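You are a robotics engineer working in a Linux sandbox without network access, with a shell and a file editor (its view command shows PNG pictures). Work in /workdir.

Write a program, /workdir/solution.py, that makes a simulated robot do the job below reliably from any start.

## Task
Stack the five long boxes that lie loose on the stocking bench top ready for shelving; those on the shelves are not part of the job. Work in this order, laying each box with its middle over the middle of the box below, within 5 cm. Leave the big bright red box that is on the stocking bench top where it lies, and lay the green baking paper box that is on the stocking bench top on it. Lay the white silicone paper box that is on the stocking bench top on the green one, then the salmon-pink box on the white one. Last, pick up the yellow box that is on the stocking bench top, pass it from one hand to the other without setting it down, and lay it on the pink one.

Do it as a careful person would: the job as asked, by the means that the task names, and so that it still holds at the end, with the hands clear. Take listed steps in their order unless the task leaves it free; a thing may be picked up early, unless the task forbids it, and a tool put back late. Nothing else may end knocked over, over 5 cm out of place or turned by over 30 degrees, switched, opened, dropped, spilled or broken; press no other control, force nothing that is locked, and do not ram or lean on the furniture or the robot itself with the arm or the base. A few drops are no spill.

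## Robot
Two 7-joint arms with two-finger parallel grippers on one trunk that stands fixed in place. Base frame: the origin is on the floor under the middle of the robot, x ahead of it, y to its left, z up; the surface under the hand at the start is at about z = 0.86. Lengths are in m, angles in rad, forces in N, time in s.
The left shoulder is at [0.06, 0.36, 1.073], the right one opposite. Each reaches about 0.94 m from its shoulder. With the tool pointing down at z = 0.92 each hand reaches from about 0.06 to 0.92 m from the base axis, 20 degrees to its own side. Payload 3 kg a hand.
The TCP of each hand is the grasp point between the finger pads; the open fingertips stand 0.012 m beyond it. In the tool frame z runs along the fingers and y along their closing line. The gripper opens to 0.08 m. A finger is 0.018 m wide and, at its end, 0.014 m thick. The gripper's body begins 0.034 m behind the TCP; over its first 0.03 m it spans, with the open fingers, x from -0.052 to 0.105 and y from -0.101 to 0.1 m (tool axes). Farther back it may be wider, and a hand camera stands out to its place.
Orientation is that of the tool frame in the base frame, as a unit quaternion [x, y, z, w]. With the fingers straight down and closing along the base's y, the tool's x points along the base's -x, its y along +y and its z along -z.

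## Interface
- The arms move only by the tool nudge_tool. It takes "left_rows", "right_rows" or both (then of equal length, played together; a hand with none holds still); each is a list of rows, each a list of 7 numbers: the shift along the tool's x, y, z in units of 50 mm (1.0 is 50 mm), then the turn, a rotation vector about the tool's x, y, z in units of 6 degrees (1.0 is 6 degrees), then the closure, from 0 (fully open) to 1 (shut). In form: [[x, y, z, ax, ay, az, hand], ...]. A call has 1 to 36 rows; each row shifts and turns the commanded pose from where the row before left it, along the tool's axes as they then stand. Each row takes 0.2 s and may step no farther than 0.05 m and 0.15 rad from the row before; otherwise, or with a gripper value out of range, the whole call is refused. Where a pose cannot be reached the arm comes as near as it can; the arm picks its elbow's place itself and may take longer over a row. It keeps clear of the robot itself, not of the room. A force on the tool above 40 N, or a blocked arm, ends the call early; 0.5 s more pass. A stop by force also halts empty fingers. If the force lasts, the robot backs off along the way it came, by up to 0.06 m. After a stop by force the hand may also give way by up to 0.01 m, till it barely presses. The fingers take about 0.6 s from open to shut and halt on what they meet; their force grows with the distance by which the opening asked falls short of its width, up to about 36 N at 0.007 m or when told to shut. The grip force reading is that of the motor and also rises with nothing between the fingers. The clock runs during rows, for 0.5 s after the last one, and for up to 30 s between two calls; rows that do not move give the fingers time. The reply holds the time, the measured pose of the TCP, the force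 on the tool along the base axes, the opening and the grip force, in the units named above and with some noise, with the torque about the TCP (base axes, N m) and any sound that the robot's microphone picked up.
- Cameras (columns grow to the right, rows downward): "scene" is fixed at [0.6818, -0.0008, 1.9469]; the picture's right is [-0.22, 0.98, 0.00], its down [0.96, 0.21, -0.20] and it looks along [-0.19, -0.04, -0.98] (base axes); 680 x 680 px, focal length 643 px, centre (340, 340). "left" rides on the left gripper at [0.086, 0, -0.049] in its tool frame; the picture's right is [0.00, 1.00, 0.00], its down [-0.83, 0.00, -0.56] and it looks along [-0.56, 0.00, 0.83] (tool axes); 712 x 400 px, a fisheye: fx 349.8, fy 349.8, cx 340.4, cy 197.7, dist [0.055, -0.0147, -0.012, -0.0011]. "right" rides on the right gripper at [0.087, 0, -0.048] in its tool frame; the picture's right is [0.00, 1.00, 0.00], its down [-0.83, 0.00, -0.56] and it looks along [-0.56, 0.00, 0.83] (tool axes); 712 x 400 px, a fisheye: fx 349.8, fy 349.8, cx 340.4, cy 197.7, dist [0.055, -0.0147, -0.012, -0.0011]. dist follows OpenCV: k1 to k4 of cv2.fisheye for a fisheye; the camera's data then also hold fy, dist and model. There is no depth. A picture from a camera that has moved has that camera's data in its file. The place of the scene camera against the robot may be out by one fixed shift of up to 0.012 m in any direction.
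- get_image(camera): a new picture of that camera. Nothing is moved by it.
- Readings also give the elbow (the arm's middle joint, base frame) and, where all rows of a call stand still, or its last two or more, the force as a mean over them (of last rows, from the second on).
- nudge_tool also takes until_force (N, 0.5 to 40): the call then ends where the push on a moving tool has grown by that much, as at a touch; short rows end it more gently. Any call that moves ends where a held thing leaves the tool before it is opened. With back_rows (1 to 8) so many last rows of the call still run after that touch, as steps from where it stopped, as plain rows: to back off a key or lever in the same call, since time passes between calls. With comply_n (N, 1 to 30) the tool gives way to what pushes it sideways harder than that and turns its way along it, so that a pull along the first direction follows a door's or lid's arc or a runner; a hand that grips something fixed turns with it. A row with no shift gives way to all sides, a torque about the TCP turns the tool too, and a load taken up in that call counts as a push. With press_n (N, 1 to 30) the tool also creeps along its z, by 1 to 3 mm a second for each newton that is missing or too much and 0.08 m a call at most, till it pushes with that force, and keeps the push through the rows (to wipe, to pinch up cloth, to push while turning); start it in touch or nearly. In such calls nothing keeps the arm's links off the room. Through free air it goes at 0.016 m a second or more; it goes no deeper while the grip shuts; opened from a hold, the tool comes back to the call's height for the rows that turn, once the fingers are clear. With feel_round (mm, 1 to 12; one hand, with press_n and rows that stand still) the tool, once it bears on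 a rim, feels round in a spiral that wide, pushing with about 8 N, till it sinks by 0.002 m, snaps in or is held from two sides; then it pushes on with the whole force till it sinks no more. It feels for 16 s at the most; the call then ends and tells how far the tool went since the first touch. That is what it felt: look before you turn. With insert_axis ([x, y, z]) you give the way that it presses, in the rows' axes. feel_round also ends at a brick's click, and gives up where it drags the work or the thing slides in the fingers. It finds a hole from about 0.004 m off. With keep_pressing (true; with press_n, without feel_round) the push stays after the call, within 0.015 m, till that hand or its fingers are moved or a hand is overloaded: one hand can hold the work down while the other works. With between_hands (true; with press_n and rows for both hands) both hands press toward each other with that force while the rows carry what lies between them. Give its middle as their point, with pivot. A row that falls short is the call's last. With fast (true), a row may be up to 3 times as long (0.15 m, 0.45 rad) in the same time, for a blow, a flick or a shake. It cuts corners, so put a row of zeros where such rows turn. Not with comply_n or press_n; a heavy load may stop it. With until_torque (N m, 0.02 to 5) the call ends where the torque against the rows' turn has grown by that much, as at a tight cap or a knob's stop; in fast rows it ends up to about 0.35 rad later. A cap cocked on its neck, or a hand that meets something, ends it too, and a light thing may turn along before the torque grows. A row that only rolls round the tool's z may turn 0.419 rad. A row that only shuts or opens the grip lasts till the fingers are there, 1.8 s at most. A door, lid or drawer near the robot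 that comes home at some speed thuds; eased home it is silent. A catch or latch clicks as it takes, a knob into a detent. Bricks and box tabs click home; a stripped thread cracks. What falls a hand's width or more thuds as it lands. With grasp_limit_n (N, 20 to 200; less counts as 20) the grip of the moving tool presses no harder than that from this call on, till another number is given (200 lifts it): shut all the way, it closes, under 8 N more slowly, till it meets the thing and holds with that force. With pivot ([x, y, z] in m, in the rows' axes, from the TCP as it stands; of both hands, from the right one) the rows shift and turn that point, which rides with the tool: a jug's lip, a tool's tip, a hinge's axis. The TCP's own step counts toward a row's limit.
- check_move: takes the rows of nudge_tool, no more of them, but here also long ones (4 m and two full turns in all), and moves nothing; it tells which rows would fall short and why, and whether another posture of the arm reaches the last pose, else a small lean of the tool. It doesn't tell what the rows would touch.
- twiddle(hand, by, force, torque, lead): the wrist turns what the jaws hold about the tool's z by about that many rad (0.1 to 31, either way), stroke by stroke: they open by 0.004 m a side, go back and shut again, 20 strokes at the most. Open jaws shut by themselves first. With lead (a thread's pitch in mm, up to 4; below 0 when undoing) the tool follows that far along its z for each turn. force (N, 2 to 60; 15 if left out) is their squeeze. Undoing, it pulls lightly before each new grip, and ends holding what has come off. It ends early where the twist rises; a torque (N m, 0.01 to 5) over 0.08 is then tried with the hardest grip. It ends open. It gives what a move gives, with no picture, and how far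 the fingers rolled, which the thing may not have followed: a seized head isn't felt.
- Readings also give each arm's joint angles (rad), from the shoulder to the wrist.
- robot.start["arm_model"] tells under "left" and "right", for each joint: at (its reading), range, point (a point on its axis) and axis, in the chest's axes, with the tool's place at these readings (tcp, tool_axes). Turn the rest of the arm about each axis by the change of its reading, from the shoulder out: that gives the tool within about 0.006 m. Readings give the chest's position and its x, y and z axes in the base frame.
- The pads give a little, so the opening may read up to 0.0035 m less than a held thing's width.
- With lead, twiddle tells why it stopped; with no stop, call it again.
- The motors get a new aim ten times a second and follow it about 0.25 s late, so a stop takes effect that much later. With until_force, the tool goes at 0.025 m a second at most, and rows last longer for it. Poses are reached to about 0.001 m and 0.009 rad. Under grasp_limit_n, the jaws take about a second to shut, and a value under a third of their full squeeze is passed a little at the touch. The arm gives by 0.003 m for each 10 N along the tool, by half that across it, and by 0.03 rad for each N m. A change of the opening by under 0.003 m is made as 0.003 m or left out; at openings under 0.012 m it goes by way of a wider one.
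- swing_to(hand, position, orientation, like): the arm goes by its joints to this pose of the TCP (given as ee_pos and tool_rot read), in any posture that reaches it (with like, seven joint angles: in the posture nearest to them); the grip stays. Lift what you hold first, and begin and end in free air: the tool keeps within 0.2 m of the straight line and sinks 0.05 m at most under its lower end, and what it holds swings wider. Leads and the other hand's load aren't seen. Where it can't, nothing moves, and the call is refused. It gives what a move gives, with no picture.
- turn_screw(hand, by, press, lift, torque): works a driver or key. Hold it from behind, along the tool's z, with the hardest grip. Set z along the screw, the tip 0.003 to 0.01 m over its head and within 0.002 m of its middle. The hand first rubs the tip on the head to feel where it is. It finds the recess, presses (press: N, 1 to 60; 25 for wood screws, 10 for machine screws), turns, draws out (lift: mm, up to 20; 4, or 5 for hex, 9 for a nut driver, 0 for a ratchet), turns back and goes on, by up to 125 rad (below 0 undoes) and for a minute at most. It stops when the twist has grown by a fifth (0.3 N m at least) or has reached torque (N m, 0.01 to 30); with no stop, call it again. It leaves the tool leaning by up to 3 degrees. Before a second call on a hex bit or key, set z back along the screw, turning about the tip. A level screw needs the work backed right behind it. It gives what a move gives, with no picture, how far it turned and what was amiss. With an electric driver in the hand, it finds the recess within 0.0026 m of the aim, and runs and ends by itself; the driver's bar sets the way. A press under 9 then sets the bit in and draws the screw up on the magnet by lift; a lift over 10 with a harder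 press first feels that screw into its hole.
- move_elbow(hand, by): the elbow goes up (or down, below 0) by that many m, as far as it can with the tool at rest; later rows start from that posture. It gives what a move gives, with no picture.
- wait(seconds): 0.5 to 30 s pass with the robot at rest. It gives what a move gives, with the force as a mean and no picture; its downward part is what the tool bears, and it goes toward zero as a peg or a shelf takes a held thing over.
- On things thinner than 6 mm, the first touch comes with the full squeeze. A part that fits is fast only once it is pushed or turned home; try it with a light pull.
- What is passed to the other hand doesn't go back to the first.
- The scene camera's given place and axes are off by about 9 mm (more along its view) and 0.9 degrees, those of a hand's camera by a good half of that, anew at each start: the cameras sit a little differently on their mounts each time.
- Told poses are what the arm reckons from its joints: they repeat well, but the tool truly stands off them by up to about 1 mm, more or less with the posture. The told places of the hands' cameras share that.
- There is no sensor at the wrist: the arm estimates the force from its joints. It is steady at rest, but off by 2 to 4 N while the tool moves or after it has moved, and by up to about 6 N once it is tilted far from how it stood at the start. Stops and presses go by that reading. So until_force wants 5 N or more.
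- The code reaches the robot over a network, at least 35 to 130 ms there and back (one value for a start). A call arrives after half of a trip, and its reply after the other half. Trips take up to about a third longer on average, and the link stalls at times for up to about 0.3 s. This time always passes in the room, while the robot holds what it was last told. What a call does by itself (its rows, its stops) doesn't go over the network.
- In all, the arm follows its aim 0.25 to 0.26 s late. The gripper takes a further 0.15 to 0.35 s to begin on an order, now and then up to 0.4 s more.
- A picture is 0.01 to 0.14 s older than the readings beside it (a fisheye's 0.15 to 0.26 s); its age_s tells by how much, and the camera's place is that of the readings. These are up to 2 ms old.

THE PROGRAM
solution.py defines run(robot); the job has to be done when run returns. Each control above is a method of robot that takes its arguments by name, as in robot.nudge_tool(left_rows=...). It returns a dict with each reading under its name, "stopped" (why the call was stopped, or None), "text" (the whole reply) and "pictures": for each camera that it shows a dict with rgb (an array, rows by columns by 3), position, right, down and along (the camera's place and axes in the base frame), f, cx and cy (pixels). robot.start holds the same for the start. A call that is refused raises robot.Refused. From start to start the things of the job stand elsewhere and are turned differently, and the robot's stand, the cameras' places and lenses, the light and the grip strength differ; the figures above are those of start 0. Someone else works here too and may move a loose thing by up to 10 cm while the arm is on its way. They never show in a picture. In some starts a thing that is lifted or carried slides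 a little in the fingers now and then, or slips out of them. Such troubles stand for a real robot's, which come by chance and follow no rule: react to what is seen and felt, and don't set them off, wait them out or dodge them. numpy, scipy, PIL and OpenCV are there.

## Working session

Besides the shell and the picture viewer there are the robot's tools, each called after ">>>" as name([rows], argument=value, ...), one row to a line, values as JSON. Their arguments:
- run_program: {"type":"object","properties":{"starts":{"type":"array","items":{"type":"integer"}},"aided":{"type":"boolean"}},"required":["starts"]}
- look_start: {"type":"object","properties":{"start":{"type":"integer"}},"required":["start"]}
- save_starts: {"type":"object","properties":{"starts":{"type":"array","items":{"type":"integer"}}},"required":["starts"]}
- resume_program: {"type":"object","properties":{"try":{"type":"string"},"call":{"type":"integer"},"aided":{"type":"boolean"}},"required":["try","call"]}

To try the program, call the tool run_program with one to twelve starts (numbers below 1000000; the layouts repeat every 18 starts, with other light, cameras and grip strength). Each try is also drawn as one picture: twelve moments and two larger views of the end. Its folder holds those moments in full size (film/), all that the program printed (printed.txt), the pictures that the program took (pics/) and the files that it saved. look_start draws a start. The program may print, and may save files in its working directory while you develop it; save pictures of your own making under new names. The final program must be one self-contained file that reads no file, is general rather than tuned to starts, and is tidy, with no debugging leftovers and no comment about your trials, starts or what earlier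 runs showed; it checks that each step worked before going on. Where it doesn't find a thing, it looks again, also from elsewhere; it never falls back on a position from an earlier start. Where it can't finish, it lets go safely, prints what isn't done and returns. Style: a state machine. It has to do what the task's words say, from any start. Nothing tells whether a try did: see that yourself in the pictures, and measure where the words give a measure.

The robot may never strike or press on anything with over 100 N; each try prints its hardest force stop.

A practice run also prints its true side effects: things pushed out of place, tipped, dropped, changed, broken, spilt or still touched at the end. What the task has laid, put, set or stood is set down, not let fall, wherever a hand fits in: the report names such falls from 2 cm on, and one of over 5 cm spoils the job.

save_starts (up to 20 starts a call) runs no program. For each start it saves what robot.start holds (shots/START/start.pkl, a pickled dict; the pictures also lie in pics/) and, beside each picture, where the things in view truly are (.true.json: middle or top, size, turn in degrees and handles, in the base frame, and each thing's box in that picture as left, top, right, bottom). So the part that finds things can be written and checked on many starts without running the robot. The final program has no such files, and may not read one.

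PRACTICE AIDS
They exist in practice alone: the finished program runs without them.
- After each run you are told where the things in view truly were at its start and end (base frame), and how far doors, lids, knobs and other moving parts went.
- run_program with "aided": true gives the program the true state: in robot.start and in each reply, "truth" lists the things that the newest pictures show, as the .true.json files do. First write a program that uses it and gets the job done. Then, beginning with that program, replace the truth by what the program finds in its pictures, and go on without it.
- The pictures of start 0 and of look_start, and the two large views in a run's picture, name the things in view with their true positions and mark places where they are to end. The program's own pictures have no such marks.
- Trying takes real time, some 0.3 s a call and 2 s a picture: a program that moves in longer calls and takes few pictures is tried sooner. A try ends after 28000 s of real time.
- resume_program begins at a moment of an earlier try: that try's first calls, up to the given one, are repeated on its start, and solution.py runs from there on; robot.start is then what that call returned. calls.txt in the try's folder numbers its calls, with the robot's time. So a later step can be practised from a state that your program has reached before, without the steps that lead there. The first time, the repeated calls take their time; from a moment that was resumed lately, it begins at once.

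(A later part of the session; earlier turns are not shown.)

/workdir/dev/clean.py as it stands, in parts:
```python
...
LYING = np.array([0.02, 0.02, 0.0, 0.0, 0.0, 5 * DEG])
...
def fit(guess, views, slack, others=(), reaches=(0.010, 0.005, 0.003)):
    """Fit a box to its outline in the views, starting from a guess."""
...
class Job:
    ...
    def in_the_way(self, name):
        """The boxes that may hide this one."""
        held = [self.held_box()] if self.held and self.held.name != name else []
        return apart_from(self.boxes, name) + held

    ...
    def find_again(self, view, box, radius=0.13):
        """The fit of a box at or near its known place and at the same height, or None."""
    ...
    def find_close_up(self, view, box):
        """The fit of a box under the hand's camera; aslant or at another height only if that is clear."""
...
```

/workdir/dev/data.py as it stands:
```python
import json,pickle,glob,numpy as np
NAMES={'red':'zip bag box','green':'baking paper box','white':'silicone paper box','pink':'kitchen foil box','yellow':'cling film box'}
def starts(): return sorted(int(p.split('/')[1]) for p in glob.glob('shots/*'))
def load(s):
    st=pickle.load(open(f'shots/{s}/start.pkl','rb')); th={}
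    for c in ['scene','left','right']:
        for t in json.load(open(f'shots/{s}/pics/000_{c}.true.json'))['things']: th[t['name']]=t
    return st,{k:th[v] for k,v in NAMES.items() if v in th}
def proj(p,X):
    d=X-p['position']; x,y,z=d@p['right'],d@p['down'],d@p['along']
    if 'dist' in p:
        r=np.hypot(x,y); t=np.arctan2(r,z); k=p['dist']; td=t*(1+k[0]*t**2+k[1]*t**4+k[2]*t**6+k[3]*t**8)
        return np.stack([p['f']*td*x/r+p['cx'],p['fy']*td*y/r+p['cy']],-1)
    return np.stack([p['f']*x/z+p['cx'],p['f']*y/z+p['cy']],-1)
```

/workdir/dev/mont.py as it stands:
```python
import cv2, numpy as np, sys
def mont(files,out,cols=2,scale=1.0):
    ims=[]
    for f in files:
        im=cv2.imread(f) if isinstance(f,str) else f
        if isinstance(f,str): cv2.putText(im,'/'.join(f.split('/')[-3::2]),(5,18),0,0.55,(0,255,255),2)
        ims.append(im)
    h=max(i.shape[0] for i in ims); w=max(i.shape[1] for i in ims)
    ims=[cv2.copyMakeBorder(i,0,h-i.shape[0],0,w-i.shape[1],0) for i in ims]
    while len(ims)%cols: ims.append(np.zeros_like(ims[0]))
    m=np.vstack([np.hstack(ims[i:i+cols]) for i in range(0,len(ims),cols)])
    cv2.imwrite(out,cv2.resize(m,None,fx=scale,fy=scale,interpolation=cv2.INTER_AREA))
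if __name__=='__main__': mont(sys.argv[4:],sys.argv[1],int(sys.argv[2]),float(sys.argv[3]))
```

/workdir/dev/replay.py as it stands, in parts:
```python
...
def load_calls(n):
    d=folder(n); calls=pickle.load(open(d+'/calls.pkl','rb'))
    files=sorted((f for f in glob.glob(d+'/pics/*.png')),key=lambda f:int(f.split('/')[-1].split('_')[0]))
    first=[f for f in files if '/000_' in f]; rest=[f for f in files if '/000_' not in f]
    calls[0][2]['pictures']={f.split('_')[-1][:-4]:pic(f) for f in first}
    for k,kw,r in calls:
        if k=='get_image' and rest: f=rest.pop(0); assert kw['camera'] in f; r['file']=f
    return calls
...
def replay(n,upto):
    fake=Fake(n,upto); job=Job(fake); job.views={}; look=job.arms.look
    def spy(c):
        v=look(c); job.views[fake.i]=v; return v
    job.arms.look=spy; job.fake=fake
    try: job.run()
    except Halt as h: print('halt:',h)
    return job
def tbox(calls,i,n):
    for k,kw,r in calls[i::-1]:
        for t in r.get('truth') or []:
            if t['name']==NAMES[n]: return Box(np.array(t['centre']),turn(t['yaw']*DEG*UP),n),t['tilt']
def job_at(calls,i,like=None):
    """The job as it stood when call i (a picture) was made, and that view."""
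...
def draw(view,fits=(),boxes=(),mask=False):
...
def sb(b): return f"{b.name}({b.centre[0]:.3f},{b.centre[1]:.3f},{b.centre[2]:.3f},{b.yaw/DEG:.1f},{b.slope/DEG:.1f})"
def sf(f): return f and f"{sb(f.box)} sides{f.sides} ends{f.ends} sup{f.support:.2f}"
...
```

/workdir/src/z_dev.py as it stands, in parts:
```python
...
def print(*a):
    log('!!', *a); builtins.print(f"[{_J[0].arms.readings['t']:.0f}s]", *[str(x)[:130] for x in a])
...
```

>>> run_program(starts=[272,274,275,278,280,281,284,287], aided=true)

```text
start 272: the program ran to its end; ended at 331 s after 185 calls; force stops 0; side effects: none; picture: runs/033_start272/film.png
truly, at the start (base frame, m): baking paper box middle [0.528, 0.048, 0.889], turned 3.0 degrees; zip bag box middle [0.591, -0.198, 0.891], turned 102.0 degrees; silicone paper box middle [0.78, -0.118, 0.885], turned -88.0 degrees; kitchen foil box middle [0.705, 0.28, 0.888], turned -90.0 degrees; cling film box middle [0.509, 0.205, 0.885], turned -29.0 degrees; display tray middle [0.965, -0.15, 0.88], turned -89.0 degrees; right carton flap middle [0.955, 0.081, 1.01], turned to 112.0 degrees (shut 0.0, open 150.0); front carton flap middle [0.844, 0.255, 1.007], turned to 128.0 degrees (shut 0.0, open 150.0); delivery note middle [0.66, 0.47, 0.86], turned -94.0 degrees; small bag roll middle [0.96, -0.385, 0.886], turned 1.0 degrees; ink pad middle [0.47, 0.6, 0.868], turned -90.0 degrees
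truly, at the end (base frame, m): baking paper box middle [0.637, -0.199, 0.951], turned -78.0 degrees; zip bag box middle [0.637, -0.2, 0.891], turned 102.0 degrees; silicone paper box middle [0.638, -0.198, 1.004], turned -78.0 degrees; kitchen foil box middle [0.639, -0.196, 1.057], turned -78.0 degrees; cling film box middle [0.642, -0.195, 1.109], turned -77.0 degrees; ink pad middle [0.47, 0.6, 0.868], turned -90.0 degrees; sponge middle [0.47, 0.75, 0.876]
truly, parts that move: right carton flap turns from 0 (shut) to 150 (open) degrees: 112 at the start, 112 to 112 on the way, 112 at the end; front carton flap turns from 0 (shut) to 150 (open) degrees: 128 at the start, 128 to 128 on the way, 128 at the end; left carton flap turns from 0 (shut) to 150 (open) degrees: 108 at the start, 108 to 108 on the way, 108 at the end; clear key slides from 0 (shut) to 4 (open) mm: -0 at the start, -0 to -0 on the way, -0 at the end; station power switch turns from -12 (shut) to 12 (open) degrees: 12 at the start, 12 to 12 on the way, 12 at the end; right cupboard door turns from 0 (shut) to 105 (open) degrees: 0 at the start, 0 to 0 on the way, 0 at the end; left cupboard door turns from 0 (shut) to 105 (open) degrees: 0 at the start, 0 to 0 on the way, 0 at the end; print key slides from 0 (shut) to 4 (open) mm: -0 at the start, -0 to -0 on the way, -0 at the end
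[179s] Setback in aim: the left hand did not get there: stopped in row 33 (left hand): the held thing left the tool; the commanded pose i
[331s] The five boxes are stacked.

start 274: the program ran to its end; ended at 283 s after 171 calls; force stops 0; side effects: none; picture: runs/033_start274/film.png
truly, at the start (base frame, m): baking paper box middle [0.506, -0.39, 0.889], turned -89.0 degrees; zip bag box middle [0.672, -0.485, 0.891], turned 98.0 degrees; silicone paper box middle [0.8, -0.183, 0.885], turned -88.0 degrees; kitchen foil box middle [0.705, 0.08, 0.888], turned -90.0 degrees; cling film box middle [0.413, 0.172, 0.885], turned -95.0 degrees; front carton flap middle [0.844, 0.055, 1.007], turned to 128.0 degrees (shut 0.0, open 150.0); delivery note middle [0.66, 0.27, 0.86], turned -94.0 degrees; rubber stamp middle [0.78, 0.265, 0.899], turned -82.0 degrees; handle bag roll middle [0.929, 0.057, 0.935], turned -90.0 degrees; handle bag roll middle [0.902, 0.057, 0.89], turned -90.0 degrees; ink pad middle [0.47, 0.4, 0.868], turned -90.0 degrees
truly, at the end (base frame, m): baking paper box middle [0.688, -0.451, 0.951], turned -83.0 degrees; zip bag box middle [0.686, -0.452, 0.891], turned 97.0 degrees; silicone paper box middle [0.688, -0.452, 1.004], turned -83.0 degrees; kitchen foil box middle [0.688, -0.453, 1.057], turned -82.0 degrees; cling film box middle [0.688, -0.45, 1.109], turned -82.0 degrees; sponge middle [0.47, 0.55, 0.876]; ink pad middle [0.47, 0.4, 0.868], turned -90.0 degrees
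truly, parts that move: front carton flap turns from 0 (shut) to 150 (open) degrees: 128 at the start, 128 to 128.1 on the way, 128.1 at the end; right carton flap turns from 0 (shut) to 150 (open) degrees: 112 at the start, 112 to 112 on the way, 112 at the end; back carton flap turns from 0 (shut) to 150 (open) degrees: 102 at the start, 102 to 102 on the way, 102 at the end; left carton flap turns from 0 (shut) to 150 (open) degrees: 108 at the start, 108 to 108 on the way, 108 at the end; clear key slides from 0 (shut) to 4 (open) mm: -0 at the start, -0 to -0 on the way, -0 at the end; top bench drawer slides from 0 (shut) to 400 (open) mm: 0 at the start, 0 to 0 on the way, 0 at the end
[283s] The five boxes are stacked.

start 275: the program ran to its end; ended at 325 s after 195 calls; force stops 0; side effects: none; picture: runs/033_start275/film.png
truly, at the start (base frame, m): baking paper box middle [0.447, -0.324, 0.889], turned 110.0 degrees; zip bag box middle [0.593, -0.29, 0.891], turned -90.0 degrees; silicone paper box middle [0.759, -0.269, 0.885], turned 89.0 degrees; kitchen foil box middle [0.705, 0.08, 0.888], turned -90.0 degrees; cling film box middle [0.498, 0.028, 0.885], turned -40.0 degrees; front carton flap middle [0.844, 0.055, 1.007], turned to 128.0 degrees (shut 0.0, open 150.0); delivery note middle [0.66, 0.27, 0.86], turned -94.0 degrees; rubber stamp middle [0.78, 0.265, 0.899], turned -82.0 degrees; handle bag roll middle [0.902, 0.057, 0.89], turned -90.0 degrees; handle bag roll middle [0.929, 0.057, 0.935], turned -90.0 degrees
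truly, at the end (base frame, m): baking paper box middle [0.594, -0.29, 0.95], turned 90.0 degrees; zip bag box middle [0.593, -0.29, 0.891], turned -90.0 degrees; silicone paper box middle [0.594, -0.29, 1.004], turned 90.0 degrees; kitchen foil box middle [0.593, -0.291, 1.057], turned -90.0 degrees; cling film box middle [0.592, -0.291, 1.109], turned -90.0 degrees; sponge middle [0.47, 0.55, 0.876]; ink pad middle [0.47, 0.4, 0.868], turned -90.0 degrees
truly, parts that move: front carton flap turns from 0 (shut) to 150 (open) degrees: 128 at the start, 128 to 128 on the way, 128 at the end; right carton flap turns from 0 (shut) to 150 (open) degrees: 112 at the start, 112 to 112 on the way, 112 at the end; left carton flap turns from 0 (shut) to 150 (open) degrees: 108 at the start, 108 to 108 on the way, 108 at the end; clear key slides from 0 (shut) to 4 (open) mm: -0 at the start, -0 to -0 on the way, -0 at the end; top bench drawer slides from 0 (shut) to 400 (open) mm: 0 at the start, 0 to 0 on the way, 0 at the end; print key slides from 0 (shut) to 4 (open) mm: -0 at the start, -0 to -0 on the way, -0 at the end; kitchen scale tare button slides from 0 (shut) to 2 (open) mm: -0 at the start, -0 to -0 on the way, -0 at the end; station power switch turns from -12 (shut) to 12 (open) degrees: 12 at the start, 12 to 12 on the way, 12 at the end
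[30s] Setback in aim: the right hand did not get there: stopped in row 9 (right hand): the held thing left the tool; the commanded pose 
[194s] Setback in grasp: the yellow box sat badly in the fingers
[325s] The five boxes are stacked.

start 278: the program ran to its end; ended at 304 s after 173 calls; force stops 0; side effects: none; picture: runs/033_start278/film.png
truly, at the start (base frame, m): baking paper box middle [0.454, -0.048, 0.889], turned -96.0 degrees; zip bag box middle [0.659, -0.098, 0.891], turned -109.0 degrees; silicone paper box middle [0.824, -0.125, 0.885], turned 102.0 degrees; kitchen foil box middle [0.755, 0.28, 0.888], turned -90.0 degrees; cling film box middle [0.477, 0.332, 0.885], turned -69.0 degrees; front carton flap middle [0.894, 0.255, 1.007], turned to 128.0 degrees (shut 0.0, open 150.0); delivery note middle [0.71, 0.47, 0.86], turned -94.0 degrees; rubber stamp middle [0.83, 0.465, 0.899], turned -82.0 degrees; handle bag roll middle [0.952, 0.257, 0.89], turned -90.0 degrees; handle bag roll middle [0.979, 0.257, 0.935], turned -90.0 degrees
truly, at the end (base frame, m): baking paper box middle [0.662, -0.099, 0.951], turned -109.0 degrees; zip bag box middle [0.659, -0.098, 0.891], turned -109.0 degrees; silicone paper box middle [0.663, -0.098, 1.004], turned 72.0 degrees; kitchen foil box middle [0.666, -0.094, 1.057], turned -108.0 degrees; cling film box middle [0.663, -0.102, 1.109], turned -108.0 degrees; ink pad middle [0.52, 0.6, 0.868], turned -90.0 degrees; sponge middle [0.52, 0.75, 0.876]
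truly, parts that move: front carton flap turns from 0 (shut) to 150 (open) degrees: 128 at the start, 128 to 128.1 on the way, 128.1 at the end; left carton flap turns from 0 (shut) to 150 (open) degrees: 108 at the start, 108 to 108 on the way, 108 at the end; right carton flap turns from 0 (shut) to 150 (open) degrees: 112 at the start, 112 to 112 on the way, 112 at the end; clear key slides from 0 (shut) to 4 (open) mm: -0 at the start, -0 to -0 on the way, -0 at the end; top bench drawer slides from 0 (shut) to 400 (open) mm: 0 at the start, 0 to 0 on the way, 0 at the end; right cupboard door turns from 0 (shut) to 105 (open) degrees: 0 at the start, 0 to 0 on the way, 0 at the end; station power switch turns from -12 (shut) to 12 (open) degrees: 12 at the start, 12 to 12 on the way, 12 at the end; back carton flap turns from 0 (shut) to 150 (open) degrees: 102 at the start, 102 to 102 on the way, 102 at the end
[304s] The five boxes are stacked.

start 280: the program ran to its end; ended at 294 s after 177 calls; force stops 0; side effects: none; picture: runs/033_start280/film.png
truly, at the start (base frame, m): baking paper box middle [0.469, -0.142, 0.889], turned -102.0 degrees; zip bag box middle [0.603, -0.129, 0.891], turned -91.0 degrees; silicone paper box middle [0.782, -0.199, 0.885], turned 78.0 degrees; kitchen foil box middle [0.755, 0.23, 0.888], turned -90.0 degrees; cling film box middle [0.518, 0.291, 0.885], turned 45.0 degrees; front carton flap middle [0.894, 0.205, 1.007], turned to 128.0 degrees (shut 0.0, open 150.0); handle bag roll middle [0.979, 0.207, 0.935], turned -90.0 degrees; right carton flap middle [1.005, 0.031, 1.01], turned to 112.0 degrees (shut 0.0, open 150.0); handle bag roll middle [0.952, 0.207, 0.89], turned -90.0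 degrees; delivery note middle [0.71, 0.42, 0.86], turned -94.0 degrees; rubber stamp middle [0.83, 0.415, 0.899], turned -82.0 degrees; left carton flap middle [1.005, 0.376, 1.011], turned to 108.0 degrees (shut 0.0, open 150.0); handle bag roll middle [1.031, 0.205, 0.935], turned -90.0 degrees; open carton middle [1.005, 0.205, 0.916], turned -90.0 degrees
truly, at the end (base frame, m): baking paper box middle [0.603, -0.129, 0.95], turned -92.0 degrees; zip bag box middle [0.603, -0.129, 0.891], turned -91.0 degrees; silicone paper box middle [0.602, -0.131, 1.004], turned 88.0 degrees; kitchen foil box middle [0.601, -0.132, 1.057], turned -92.0 degrees; cling film box middle [0.6, -0.131, 1.109], turned 88.0 degrees; ink pad middle [0.52, 0.55, 0.868], turned -90.0 degrees; sponge middle [0.52, 0.7, 0.876]
truly, parts that move: front carton flap turns from 0 (shut) to 150 (open) degrees: 128 at the start, 128 to 128 on the way, 128 at the end; right carton flap turns from 0 (shut) to 150 (open) degrees: 112 at the start, 112 to 112 on the way, 112 at the end; left carton flap turns from 0 (shut) to 150 (open) degrees: 108 at the start, 108 to 108 on the way, 108 at the end; right cupboard door turns from 0 (shut) to 105 (open) degrees: 0 at the start, 0 to 0 on the way, 0 at the end; clear key slides from 0 (shut) to 4 (open) mm: -0 at the start, -0 to -0 on the way, -0 at the end; back carton flap turns from 0 (shut) to 150 (open) degrees: 102 at the start, 102 to 102 on the way, 102 at the end; station power switch turns from -12 (shut) to 12 (open) degrees: 12 at the start, 12 to 12 on the way, 12 at the end; print key slides from 0 (shut) to 4 (open) mm: -0 at the start, -0 to -0 on the way, -0 at the end
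[294s] The five boxes are stacked.

start 281: the program ran to its end; ended at 301 s after 173 calls; force stops 0; side effects: none; picture: runs/033_start281/film.png
truly, at the start (base frame, m): baking paper box middle [0.364, -0.094, 0.889], turned 102.0 degrees; zip bag box middle [0.543, -0.09, 0.891], turned -90.0 degrees; silicone paper box middle [0.697, -0.067, 0.885], turned -95.0 degrees; kitchen foil box middle [0.655, 0.28, 0.888], turned -90.0 degrees; cling film box middle [0.464, 0.343, 0.885], turned -72.0 degrees; front carton flap middle [0.794, 0.255, 1.007], turned to 128.0 degrees (shut 0.0, open 150.0); delivery note middle [0.61, 0.47, 0.86], turned -94.0 degrees; rubber stamp middle [0.73, 0.465, 0.899], turned -82.0 degrees; left carton flap middle [0.905, 0.426, 1.011], turned to 108.0 degrees (shut 0.0, open 150.0); handle bag roll middle [0.879, 0.257, 0.935], turned -90.0 degrees; handle bag roll middle [0.852, 0.257, 0.89], turned -90.0 degrees; clear key middle [0.793, 0.554, 0.901], slid to -0.0 (shut 0.0, open 0.004); ink pad middle [0.42, 0.6, 0.868], turned -90.0 degrees; open carton middle [0.905, 0.255, 0.916], turned -90.0 degrees; handle bag roll middle [0.931, 0.255, 0.935], turned -90.0 degrees; print key middle [0.793, 0.612, 0.901], slid to -0.0 (shut 0.0, open 0.004)
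truly, at the end (base frame, m): baking paper box middle [0.547, -0.089, 0.95], turned 90.0 degrees; zip bag box middle [0.546, -0.091, 0.891], turned -91.0 degrees; silicone paper box middle [0.547, -0.086, 1.004], turned -90.0 degrees; kitchen foil box middle [0.548, -0.085, 1.057], turned -91.0 degrees; cling film box middle [0.548, -0.082, 1.109], turned -91.0 degrees; ink pad middle [0.42, 0.6, 0.868], turned -90.0 degrees; sponge middle [0.42, 0.75, 0.876]; delivery note middle [0.611, 0.47, 0.86], turned -94.0 degrees
truly, parts that move: front carton flap turns from 0 (shut) to 150 (open) degrees: 128 at the start, 128 to 128 on the way, 128 at the end; left carton flap turns from 0 (shut) to 150 (open) degrees: 108 at the start, 108 to 108 on the way, 108 at the end; clear key slides from 0 (shut) to 4 (open) mm: -0 at the start, -0 to -0 on the way, -0 at the end; print key slides from 0 (shut) to 4 (open) mm: -0 at the start, -0 to -0 on the way, -0 at the end; right cupboard door turns from 0 (shut) to 105 (open) degrees: 0 at the start, 0 to 0 on the way, 0 at the end; right carton flap turns from 0 (shut) to 150 (open) degrees: 112 at the start, 112 to 112 on the way, 112 at the end; back carton flap turns from 0 (shut) to 150 (open) degrees: 102 at the start, 102 to 102 on the way, 102 at the end
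[34s] Setback in lay: the left hand did not get there: stopped in row 9 (left hand): the held thing left the tool; the commanded pose is
[85s] Setback in lay: the right hand did not get there: stopped in row 11 (right hand): the held thing left the tool; the commanded pose
[301s] The five boxes are stacked.

start 284: the program ran to its end; ended at 391 s after 231 calls; force stops 0; side effects: none; picture: runs/033_start284/film.png
truly, at the start (base frame, m): baking paper box middle [0.536, -0.255, 0.889], turned -89.0 degrees; zip bag box middle [0.702, -0.31, 0.891], turned 82.0 degrees; silicone paper box middle [0.862, -0.361, 0.885], turned -84.0 degrees; kitchen foil box middle [0.805, 0.13, 0.888], turned -90.0 degrees; cling film box middle [0.685, 0.194, 0.885], turned 88.0 degrees; front carton flap middle [0.944, 0.105, 1.007], turned to 128.0 degrees (shut 0.0, open 150.0); delivery note middle [0.76, 0.32, 0.86], turned -94.0 degrees
truly, at the end (base frame, m): baking paper box middle [0.703, -0.309, 0.95], turned -98.0 degrees; zip bag box middle [0.702, -0.31, 0.891], turned 82.0 degrees; silicone paper box middle [0.703, -0.308, 1.004], turned -98.0 degrees; kitchen foil box middle [0.702, -0.306, 1.056], turned -97.0 degrees; cling film box middle [0.702, -0.305, 1.109], turned 83.0 degrees; sponge middle [0.57, 0.6, 0.876]; ink pad middle [0.57, 0.45, 0.868], turned -90.0 degrees
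truly, parts that move: front carton flap turns from 0 (shut) to 150 (open) degrees: 128 at the start, 128 to 128.1 on the way, 128.1 at the end; right cupboard door turns from 0 (shut) to 105 (open) degrees: 0 at the start, 0 to 0 on the way, 0 at the end; right carton flap turns from 0 (shut) to 150 (open) degrees: 112 at the start, 112 to 112 on the way, 112 at the end; left carton flap turns from 0 (shut) to 150 (open) degrees: 108 at the start, 108 to 108 on the way, 108 at the end; clear key slides from 0 (shut) to 4 (open) mm: -0 at the start, -0 to -0 on the way, -0 at the end; station power switch turns from -12 (shut) to 12 (open) degrees: 12 at the start, 12 to 12 on the way, 12 at the end; back carton flap turns from 0 (shut) to 150 (open) degrees: 102 at the start, 102 to 102 on the way, 102 at the end; print key slides from 0 (shut) to 4 (open) mm: -0 at the start, -0 to -0 on the way, -0 at the end
[297s] Setback in grasp: the yellow box sat badly in the fingers
[346s] Setback in aim: the right hand did not get there: stopped in row 10 (right hand): the held thing left the tool; the commanded pose
[391s] The five boxes are stacked.

start 287: the program ran to its end; ended at 299 s after 177 calls; force stops 0; side effects: none; picture: runs/033_start287/film.png
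truly, at the start (base frame, m): baking paper box middle [0.392, -0.181, 0.889], turned 79.0 degrees; zip bag box middle [0.587, -0.253, 0.891], turned 105.0 degrees; silicone paper box middle [0.74, -0.195, 0.885], turned -78.0 degrees; kitchen foil box middle [0.655, 0.23, 0.888], turned -90.0 degrees; cling film box middle [0.469, 0.269, 0.885], turned -79.0 degrees; front carton flap middle [0.794, 0.205, 1.007], turned to 128.0 degrees (shut 0.0, open 150.0); handle bag roll middle [0.879, 0.207, 0.935], turned -90.0 degrees; rubber stamp middle [0.73, 0.415, 0.899], turned -82.0 degrees; left carton flap middle [0.905, 0.376, 1.011], turned to 108.0 degrees (shut 0.0, open 150.0); delivery note middle [0.61, 0.42, 0.86], turned -94.0 degrees; right carton flap middle [0.905, 0.031, 1.01], turned to 112.0 degrees (shut 0.0, open 150.0); handle bag roll middle [0.931, 0.205, 0.935], turned -90.0 degrees; open carton middle [0.905, 0.205, 0.916], turned -90.0 degrees; handle bag roll middle [0.905, 0.205, 0.89], turned -90.0 degrees; back carton flap middle [1.0, 0.205, 1.016], turned to 102.0 degrees (shut 0.0, open 150.0); clear key middle [0.793, 0.504, 0.901], slid to -0.0 (shut 0.0, open 0.004)
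truly, at the end (base frame, m): baking paper box middle [0.588, -0.253, 0.951], turned 105.0 degrees; zip bag box middle [0.587, -0.253, 0.891], turned 105.0 degrees; silicone paper box middle [0.586, -0.254, 1.004], turned -75.0 degrees; kitchen foil box middle [0.583, -0.252, 1.057], turned -74.0 degrees; cling film box middle [0.582, -0.25, 1.109], turned -75.0 degrees; ink pad middle [0.42, 0.55, 0.868], turned -90.0 degrees; sponge middle [0.42, 0.7, 0.876]; delivery note middle [0.612, 0.42, 0.86], turned -94.0 degrees
truly, parts that move: front carton flap turns from 0 (shut) to 150 (open) degrees: 128 at the start, 128 to 128.1 on the way, 128.1 at the end; left carton flap turns from 0 (shut) to 150 (open) degrees: 108 at the start, 108 to 108 on the way, 108 at the end; right carton flap turns from 0 (shut) to 150 (open) degrees: 112 at the start, 112 to 112 on the way, 112 at the end; back carton flap turns from 0 (shut) to 150 (open) degrees: 102 at the start, 102 to 102 on the way, 102 at the end; clear key slides from 0 (shut) to 4 (open) mm: -0 at the start, -0 to -0 on the way, -0 at the end; right cupboard door turns from 0 (shut) to 105 (open) degrees: 0 at the start, 0 to 0 on the way, 0 at the end; station power switch turns from -12 (shut) to 12 (open) degrees: 12 at the start, 12 to 12 on the way, 12 at the end; top bench drawer slides from 0 (shut) to 400 (open) mm: 0 at the start, 0 to 0 on the way, 0 at the end
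[299s] The five boxes are stacked.
```

```bash
cd /workdir; grep -n '^_MEDDLE\|^_INJECT' solution.py; for d in runs/033_*; do echo "== $d"; grep -A4 'by meddling' $d/log.txt | grep -v '^--\|as was asked\|MOVED [a-z]* call' | cut -c1-110; grep 'fell short' $d/log.txt | cut -c1-140; done | head -130
```

```text
1718:_INJECT = 0
1719:_MEDDLE = 3
== runs/033_start272
   MOVED by meddling before grasp: red by [ 0.045 -0.002] -0 deg, call 27
grasp     t64 call34 cpu0.5 held g(0.528,0.048,0.918,3,0.4)e[-0,0,-0,-0.4,t0] F18.7 q[0.806, 0.384, -0.094, 1.
aim       t71 call37 cpu1.2 held g(0.480,-0.234,0.991,-78,0.3)e[0,-0,-1,0.0,t0] F17.5 q[0.564, -0.246, -0.274,
lay       t82 call44 cpu0.5 g(0.637,-0.200,0.951,-78,0.0)e[1,-0,0,0.1,t0]
   MOVED by meddling before sight: white by [0.038 0.002] -0 deg, call 66
sight     t122 call68 cpu1.0 w(0.821,-0.117,0.885,-88,0.0)e[-0,1,0,-0.1,t0]
plan      t122 call68 cpu0.1 white right stack c3.9 grip[1.0, 0.02, 0.023, 0.08, 0.0, 0.0] goal [ 0.638 -0.198
sight     t124 call70 cpu0.7 w(0.821,-0.117,0.885,-88,0.0)e[-0,1,0,-0.1,t0]
grasp     t135 call77 cpu0.5 held w(0.820,-0.117,0.915,-88,0.2)e[1,0,0,-0.2,t0] F17.4 q[0.34, 1.04, -0.112, 0.
   MOVED by meddling before sight: yellow by [0.06 0.01] -10 deg, call 146
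sight     t264 call149 cpu1.3 y(0.569,0.216,0.885,-38,0.0)e[0,-0,0,-0.4,t0]
plan      t264 call149 cpu0.1 yellow left stack c3.9 grip[-1.0, 0.047, 0.018, 0.08, 14.0, 0.0] goal [ 0.64  -0
sight     t267 call151 cpu0.2 y(0.568,0.217,0.885,-38,0.0)e[-1,0,0,-0.2,t0]
grasp     t278 call158 cpu0.3 held y(0.568,0.217,0.914,-38,0.0)e[-1,-0,-1,-0.0,t0] F18.2 q[0.44, 0.002, -0.194
== runs/033_start274
   MOVED by meddling before sight: red by [0.011 0.034] 0 deg, call 25
sight     t47 call27 cpu1.3 g(0.506,-0.389,0.889,-89,0.0)e[-1,0,0,0.2,t0]
plan      t47 call27 cpu0.0 green right stack c0.1 grip[1.0, 0.0, 0.023, 0.08, 0.0, 0.0] goal [ 0.688 -0.451  
   MOVED by meddling before sight: green by [ 0.039 -0.085] 0 deg, call 47
sight     t80 call49 cpu0.9 g(0.545,-0.475,0.889,-90,0.0)e[-0,-0,0,-0.6,t0]
plan      t80 call49 cpu0.1 green right stack c1.2 grip[1.0, 0.0, 0.015, 0.08, 0.0, 0.0] goal [ 0.688 -0.451  
sight     t83 call51 cpu0.7 g(0.545,-0.475,0.889,-89,0.0)e[0,0,0,-0.1,t0]
grasp     t93 call58 cpu0.4 held g(0.545,-0.474,0.919,-89,0.1)e[-2,-0,-0,0.1,t0] F20.5 q[0.035, 0.063, -0.267,
   MOVED by meddling before sight: white by [ 0.021 -0.063] 1 deg, call 90
sight     t147 call92 cpu0.9 w(0.824,-0.245,0.885,-87,0.0)e[-1,1,0,-0.3,t0]
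plan      t147 call92 cpu0.1 white right stack c2.3 grip[1.0, 0.0, 0.023, 0.08, 0.0, 0.0] goal [ 0.688 -0.45  
sight     t150 call94 cpu0.8 w(0.824,-0.244,0.885,-87,0.0)e[-2,1,0,-0.3,t0]
grasp     t161 call101 cpu0.3 held w(0.823,-0.244,0.915,-87,0.1)e[-1,0,0,0.0,t0] F20.5 q[0.218, 0.904, -0.112,
== runs/033_start275
   MOVED by meddling before sight: yellow by [0.054 0.028] 0 deg, call 102
sight     t171 call105 cpu1.3 y(0.562,0.052,0.888,-38,3.2)e[11,2,3,1.2,t0]
plan      t171 call105 cpu0.1 yellow left stack c3.8 grip[-1.0, 0.047, 0.018, 0.08, 14.0, 0.0] goal [ 0.592 -0
sight     t174 call107 cpu0.2 y(0.560,0.052,0.881,-40,0.6)e[9,1,-4,-0.5,t0]
plan      t174 call107 cpu0.1 yellow left stack c3.8 grip[-1.0, 0.047, 0.018, 0.08, 14.0, 0.0] goal [ 0.592 -0
   MOVED by meddling before grasp: yellow by [-0.007  0.024] 0 deg, call 147
grasp     t239 call149 cpu0.2 y(0.555,0.057,0.885,-40,0.0)e[18,-12,0,0.3,t0]
   MOVED by meddling before sight: yellow by [-0.006  0.02 ] 0 deg, call 157
sight     t262 call159 cpu0.3 y(0.552,0.078,0.885,-40,0.0)e[2,2,0,0.4,t0]
plan      t262 call159 cpu0.1 yellow left stack c3.8 grip[-1.0, 0.047, 0.018, 0.08, 14.0, 0.0] goal [ 0.592 -0
sight     t264 call161 cpu0.2 y(0.551,0.079,0.885,-40,0.0)e[1,2,0,0.4,t0]
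grasp     t274 call168 cpu0.3 held y(0.549,0.080,0.914,-40,0.3)e[-1,-0,-1,0.1,t0] F18.0 q[0.293, 0.084, 0.211,
   meddling fell short the yellow box is no longer in the fingers
== runs/033_start278
   MOVED by meddling before grasp: pink by [-0.033  0.016] -15 deg, call 27
grasp     t66 call34 cpu0.6 held g(0.454,-0.050,0.919,84,0.0)e[-2,-1,0,0.1,t0] F17.9 q[0.197, 0.314, 0.62, 2.1
aim       t69 call37 cpu0.6 held g(0.509,-0.049,0.990,71,0.1)e[-1,0,0,0.4,t0] F18.0 q[0.131, 0.311, 0.653, 1.9
lay       t80 call44 cpu0.5 g(0.660,-0.100,0.951,71,0.0)e[-1,2,0,0.4,t0]
   MOVED by meddling before sight: pink by [ 0.02  -0.008] 0 deg, call 89
sight     t174 call96 cpu3.4 p(0.740,0.290,0.887,-105,0.0)e[-1,-1,0,-0.4,t0]
plan      t174 call96 cpu0.1 pink left stack c1.0 grip[-1.0, 0.0, 0.023, 0.08, 0.0, 0.0] goal [ 0.664 -0.096  
   MOVED by meddling before sight: yellow by [ 0.052 -0.063] 0 deg, call 116
sight     t209 call118 cpu0.7 p(0.742,0.289,0.887,-105,0.0)e[-0,0,0,-0.4,t0]
grasp     t220 call125 cpu0.5 held p(0.742,0.290,0.916,-105,0.1)e[-0,-1,-1,-0.1,t0] F18.6 q[0.101, 0.572, 0.00
aim       t227 call128 cpu1.2 held p(0.513,-0.049,1.096,-108,0.2)e[2,0,-1,0.2,t0] F18.4 q[0.468, 0.176, 0.286,
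== runs/033_start280
   MOVED by meddling before sight: green by [0.035 0.015] 13 deg, call 25
sight     t51 call29 cpu2.9 g(0.500,-0.127,0.889,91,0.0)e[-0,3,0,-0.8,t0]
plan      t51 call29 cpu0.1 green right stack c1.9 grip[-1.0, 0.0, 0.015, 0.08, 0.0, 0.0] goal [ 0.602 -0.129 
sight     t54 call31 cpu0.9 g(0.500,-0.128,0.889,91,0.0)e[-1,3,0,-0.6,t0]
grasp     t64 call38 cpu0.4 held g(0.501,-0.126,0.919,91,0.3)e[1,-1,0,0.1,t0] F17.3 q[0.368, 0.061, 0.115, 2.3
   MOVED by meddling before grasp: white by [ 0.026 -0.048] 0 deg, call 72
grasp     t118 call74 cpu0.7 w(0.780,-0.200,0.885,77,0.0)e[41,35,0,-0.5,t0]
   MOVED by meddling before sight: pink by [-0.024 -0.094] 0 deg, call 95
sight     t162 call97 cpu0.9 w(0.805,-0.247,0.885,78,0.0)e[-1,1,0,-0.3,t0]
plan      t162 call97 cpu0.0 white right stack c0.6 grip[-1.0, 0.0, 0.023, 0.08, 0.0, 0.0] goal [ 0.601 -0.13 
sight     t164 call99 cpu0.6 w(0.804,-0.247,0.885,78,0.0)e[-0,2,0,-0.4,t0]
grasp     t174 call106 cpu0.4 held w(0.806,-0.247,0.916,77,0.3)e[-0,-0,1,-0.5,t0] F17.7 q[0.086, 0.822, 0.091,
== runs/033_start281
   MOVED by meddling before sight: yellow by [ 0.007 -0.025] 19 deg, call 133
sight     t233 call136 cpu1.2 y(0.472,0.321,0.885,-53,0.0)e[-0,3,0,-0.4,t0]
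plan      t233 call136 cpu0.1 yellow left stack c3.6 grip[-1.0, 0.047, 0.018, 0.08, 14.0, 0.0] goal [ 0.548 -0
sight     t242 call139 cpu0.4 y(0.471,0.319,0.885,-53,0.0)e[1,0,0,-0.4,t0]
grasp     t252 call146 cpu0.3 held y(0.470,0.319,0.914,-53,0.3)e[0,-0,-1,-0.2,t0] F18.3 q[0.033, -0.262, -0.04
== runs/033_start284
   MOVED by meddling before grasp: pink by [0.01  0.023] 0 deg, call 70
grasp     t118 call72 cpu0.2 p(0.805,0.128,0.887,-90,0.0)e[22,-10,-1,-0.1,t0]
sight     t120 call74 cpu0.8 p(0.816,0.149,0.887,-90,0.0)e[1,0,-1,-0.1,t0]
plan      t120 call74 cpu0.8 pink left aside c3.1 grip[-1.0, 0.0, 0.023, 0.08, 0.0, 5.0] goal [0.56  0.    0.8
sight     t124 call76 cpu0.7 p(0.817,0.148,0.887,-90,0.0)e[2,1,-1,-0.1,t0]
   MOVED by meddling before sight: pink by [-0.028 -0.074] 0 deg, call 98
sight     t165 call100 cpu1.4 p(0.788,0.070,0.887,-90,0.0)e[3,0,0,-0.1,t0]
plan      t165 call100 cpu0.6 pink left aside c0.8 grip[-1.0, 0.0, 0.023, 0.08, 0.0, 0.0] goal [ 0.56  -0.06  
sight     t168 call102 cpu0.7 p(0.789,0.072,0.887,-90,0.0)e[1,1,0,-0.1,t0]
grasp     t179 call109 cpu1.1 held p(0.790,0.073,0.918,-90,0.4)e[0,-0,0,-0.2,t0] F19.1 q[0.522, 0.988, -0.278,
   MOVED by meddling before sight: pink by [-0.053 -0.055] 7 deg, call 138
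sight     t242 call141 cpu1.0 p(0.509,-0.115,0.887,-84,0.0)e[-1,-1,0,-0.0,t0]
plan      t242 call141 cpu0.0 pink right stack c0.2 grip[1.0, 0.0, 0.023, 0.08, 0.0, 0.0] goal [ 0.702 -0.307 
sight     t244 call143 cpu0.5 p(0.509,-0.116,0.887,-84,0.0)e[-1,-1,0,-0.3,t0]
grasp     t254 call150 cpu0.4 held p(0.508,-0.116,0.918,-84,0.3)e[0,0,-0,-0.2,t0] F18.4 q[0.374, 0.113, 0.124,
== runs/033_start287
   MOVED by meddling before grasp: pink by [-0.027 -0.083] 0 deg, call 49
grasp     t94 call56 cpu0.8 held w(0.738,-0.194,0.915,-78,0.0)e[-1,-0,1,0.3,t0] F20.5 q[0.358, 0.627, -0.148, 
aim       t98 call59 cpu1.0 held w(0.741,-0.212,1.045,-75,0.4)e[-1,0,1,0.2,t0] F20.6 q[0.323, 0.494, -0.14, 1.
lay       t110 call66 cpu0.5 w(0.586,-0.253,1.005,-75,0.0)e[-1,0,0,0.4,t0]
   MOVED by meddling before grasp: pink by [-0.022 -0.007] 3 deg, call 90
grasp     t152 call92 cpu0.2 p(0.626,0.149,0.887,-90,0.0)e[-7,22,0,-3.0,t0]
sight     t154 call94 cpu0.7 p(0.603,0.141,0.887,-87,0.0)e[1,-1,0,0.5,t0]
plan      t154 call94 cpu0.0 pink right stack c0.4 grip[1.0, 0.0, 0.023, 0.08, 0.0, 0.0] goal [ 0.585 -0.254  
   MOVED by meddling before sight: pink by [ 0.058 -0.01 ] -2 deg, call 115
sight     t197 call117 cpu1.4 p(0.657,0.128,0.898,-90,3.1)e[4,-5,10,-1.1,t0]
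plan      t197 call117 cpu0.0 pink right stack c1.0 grip[1.0, 0.0, 0.023, 0.08, 0.0, 0.0] goal [ 0.585 -0.254 
sight     t200 call119 cpu0.5 p(0.662,0.135,0.886,-89,0.4)e[-3,0,-1,0.5,t0]
plan      t200 call119 cpu0.1 pink right stack c2.1 grip[1.0, 0.0, 0.023, 0.08, 0.0, 0.0] goal [ 0.585 -0.254 
```

```bash
cd /workdir; grep -v 'as was asked\|MOVED [a-z]* call' runs/033_start275/log.txt | cut -c1-330 | sed -n '/call102\|call 102/,/call149/p'; echo; grep -v 'as was asked\|MOVED [a-z]* call' runs/033_start284/log.txt | cut -c1-130 | grep -B3 -A3 'sat badly'; cat > dev/t1.py <<'EOF'
exec(open('/workdir/dev/replay.py').read().split("if __name__")[0])
ims=[]
for n,i in (('33:275',105),('33:275',107),('33:287',117),('33:278',92)):
    calls=load_calls(n)
    while calls[i][0]!='get_image': i+=1
    job,view=job_at(calls,i); name='yellow' if '275' in n else 'pink'
    t=tbox(calls,i,name)[0]; g=job.boxes[name]
    a=job.find_again(view,g); f=job.find_close_up(view,g); tf=fit(t,[view],LYING,job.in_the_way(name))
    print(n,i,'guess',sb(g),'true',sb(t),'\n  again',sf(a),'\n  close',sf(f),'\n  fromtrue',sf(tf), np.round(view.camera.error*[1e3,1e3,1e3,57,57,57],1))
    ims.append(draw(view,[x for x in [f] if x],[t]))
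cv2.imwrite('/workdir/dev/a.png',np.vstack([np.hstack(ims[i:i+2]) for i in range(0,len(ims),2)]))
EOF
python3 dev/t1.py
```

```text
   MOVED by meddling before sight: yellow by [0.054 0.028] 0 deg, call 102
sight     t171 call105 cpu1.3 y(0.562,0.052,0.888,-38,3.2)e[11,2,3,1.2,t0]
plan      t171 call105 cpu0.1 yellow left stack c3.8 grip[-1.0, 0.047, 0.018, 0.08, 14.0, 0.0] goal [ 0.592 -0.291  1.11 ] -90 meet [0.56 0.16 0.96]
sight     t174 call107 cpu0.2 y(0.560,0.052,0.881,-40,0.6)e[9,1,-4,-0.5,t0]
plan      t174 call107 cpu0.1 yellow left stack c3.8 grip[-1.0, 0.047, 0.018, 0.08, 14.0, 0.0] goal [ 0.592 -0.291  1.11 ] -90 meet [0.56 0.16 0.96]
sight     t176 call109 cpu0.2 y(0.560,0.052,0.881,-40,0.6)e[9,2,-4,-0.5,t0]
!! Setback in grasp: the yellow box sat badly in the fingers
recover   t197 call123 cpu0.0 y(0.551,0.058,0.886,-40,0.5)e[-1,-0,1,0.4,t0]
survey    t201 call125 cpu0.9 r(0.593,-0.289,0.891,-90,0.0)e[-1,-0,0,0.0,t0] g(0.593,-0.290,0.951,-90,0.0)e[-0,-1,1,0.3,t0] w(0.593,-0.289,1.005,-90,0.0)e[-1,-1,1,0.2,t0] p(0.592,-0.291,1.058,-90,0.0)e[0,-1,1,0.3,t0] y(0.551,0.061,0.885,-40,0.0)e[-3,2,0,0.2,t0] cam {'scene': [-8.4, 12.9, 9.8, -0.3, 0.6, 0.1], 'right': [-3.5, -4.
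plan      t201 call125 cpu0.1 yellow left stack c3.7 grip[-1.0, 0.047, 0.018, 0.08, 14.0, 0.0] goal [ 0.592 -0.291  1.11 ] -90 meet [0.56 0.16 0.96]
sight     t206 call127 cpu0.3 y(0.555,0.057,0.885,-40,0.0)e[2,2,0,0.3,t0]
   meddling fell short the yellow box is no longer in the fingers
   MOVED by meddling before grasp: yellow by [-0.007  0.024] 0 deg, call 147
grasp     t239 call149 cpu0.2 y(0.555,0.057,0.885,-40,0.0)e[18,-12,0,0.3,t0]

verify    t272 call162 cpu0.1 p(0.701,-0.307,1.058,-97,0.0)e[1,-1,1,-0.2,t0]
plan      t272 call162 cpu0.1 yellow left stack c3.2 grip[-1.0, 0.047, 0.018, 0.08, 14.0, 0.0] goal [ 0.701 -0.307  1.11 ] -97 mee
sight     t279 call165 cpu0.8 y(0.685,0.193,0.885,-92,0.0)e[1,0,0,0.1,t0]
!! Setback in grasp: the yellow box sat badly in the fingers
recover   t299 call179 cpu0.0 y(0.684,0.195,0.884,-92,0.2)e[-0,-0,-1,-0.1,t0]
survey    t303 call181 cpu1.0 r(0.702,-0.310,0.891,82,0.0)e[-0,0,0,-0.3,t0] g(0.702,-0.308,0.951,-98,0.0)e[-1,-1,1,0.1,t0] w(0.702
plan      t303 call181 cpu0.1 yellow left stack c3.2 grip[1.0, 0.047, 0.018, 0.08, 14.0, 0.0] goal [ 0.701 -0.307  1.11 ] 83 meet 
33:275 105 guess yellow(0.497,0.030,0.885,-39.7,0.0) true yellow(0.552,0.057,0.885,-39.0,0.0) 
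  again yellow(0.555,0.058,0.885,-39.2,0.0) sides54 ends9 sup0.66 
  close yellow(0.562,0.052,0.888,-37.8,3.2) sides61 ends12 sup0.83 
  fromtrue yellow(0.555,0.057,0.885,-39.4,0.0) sides50 ends8 sup0.60 [  5.7   9.6 -11.9   0.7  -0.1  -0.6]
33:275 107 guess yellow(0.562,0.052,0.888,-37.8,3.2) true yellow(0.552,0.057,0.885,-39.0,0.0) 
  again yellow(0.560,0.052,0.881,-39.5,0.6) sides81 ends7 sup1.00 
  close yellow(0.560,0.052,0.881,-39.5,0.6) sides81 ends7 sup1.00 
  fromtrue yellow(0.554,0.057,0.885,-39.5,0.0) sides78 ends7 sup1.00 [  5.7   9.6 -11.9   0.7  -0.1  -0.6]
33:287 117 guess pink(0.603,0.141,0.887,-86.5,0.0) true pink(0.662,0.132,0.887,-89.0,0.0) 
  again pink(0.662,0.132,0.887,-88.5,0.0) sides38 ends14 sup0.78 
  close pink(0.657,0.128,0.898,-90.1,3.1) sides63 ends13 sup0.97 
  fromtrue pink(0.662,0.132,0.887,-88.5,0.0) sides38 ends14 sup0.78 [ 1.5 -6.7  8.1  0.5 -0.2 -0.5]
33:278 92 guess pink(0.723,0.297,0.887,-105.3,0.0) true pink(0.741,0.289,0.887,-105.0,0.0) 
  again pink(0.741,0.288,0.887,-105.5,0.0) sides66 ends3 sup0.80 
  close pink(0.741,0.288,0.887,-105.5,0.0) sides66 ends3 sup0.80 
  fromtrue pink(0.741,0.287,0.887,-105.5,0.0) sides66 ends3 sup0.80 [-3.8 -1.1 -7.5 -0.4 -0.2 -0.4]
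```

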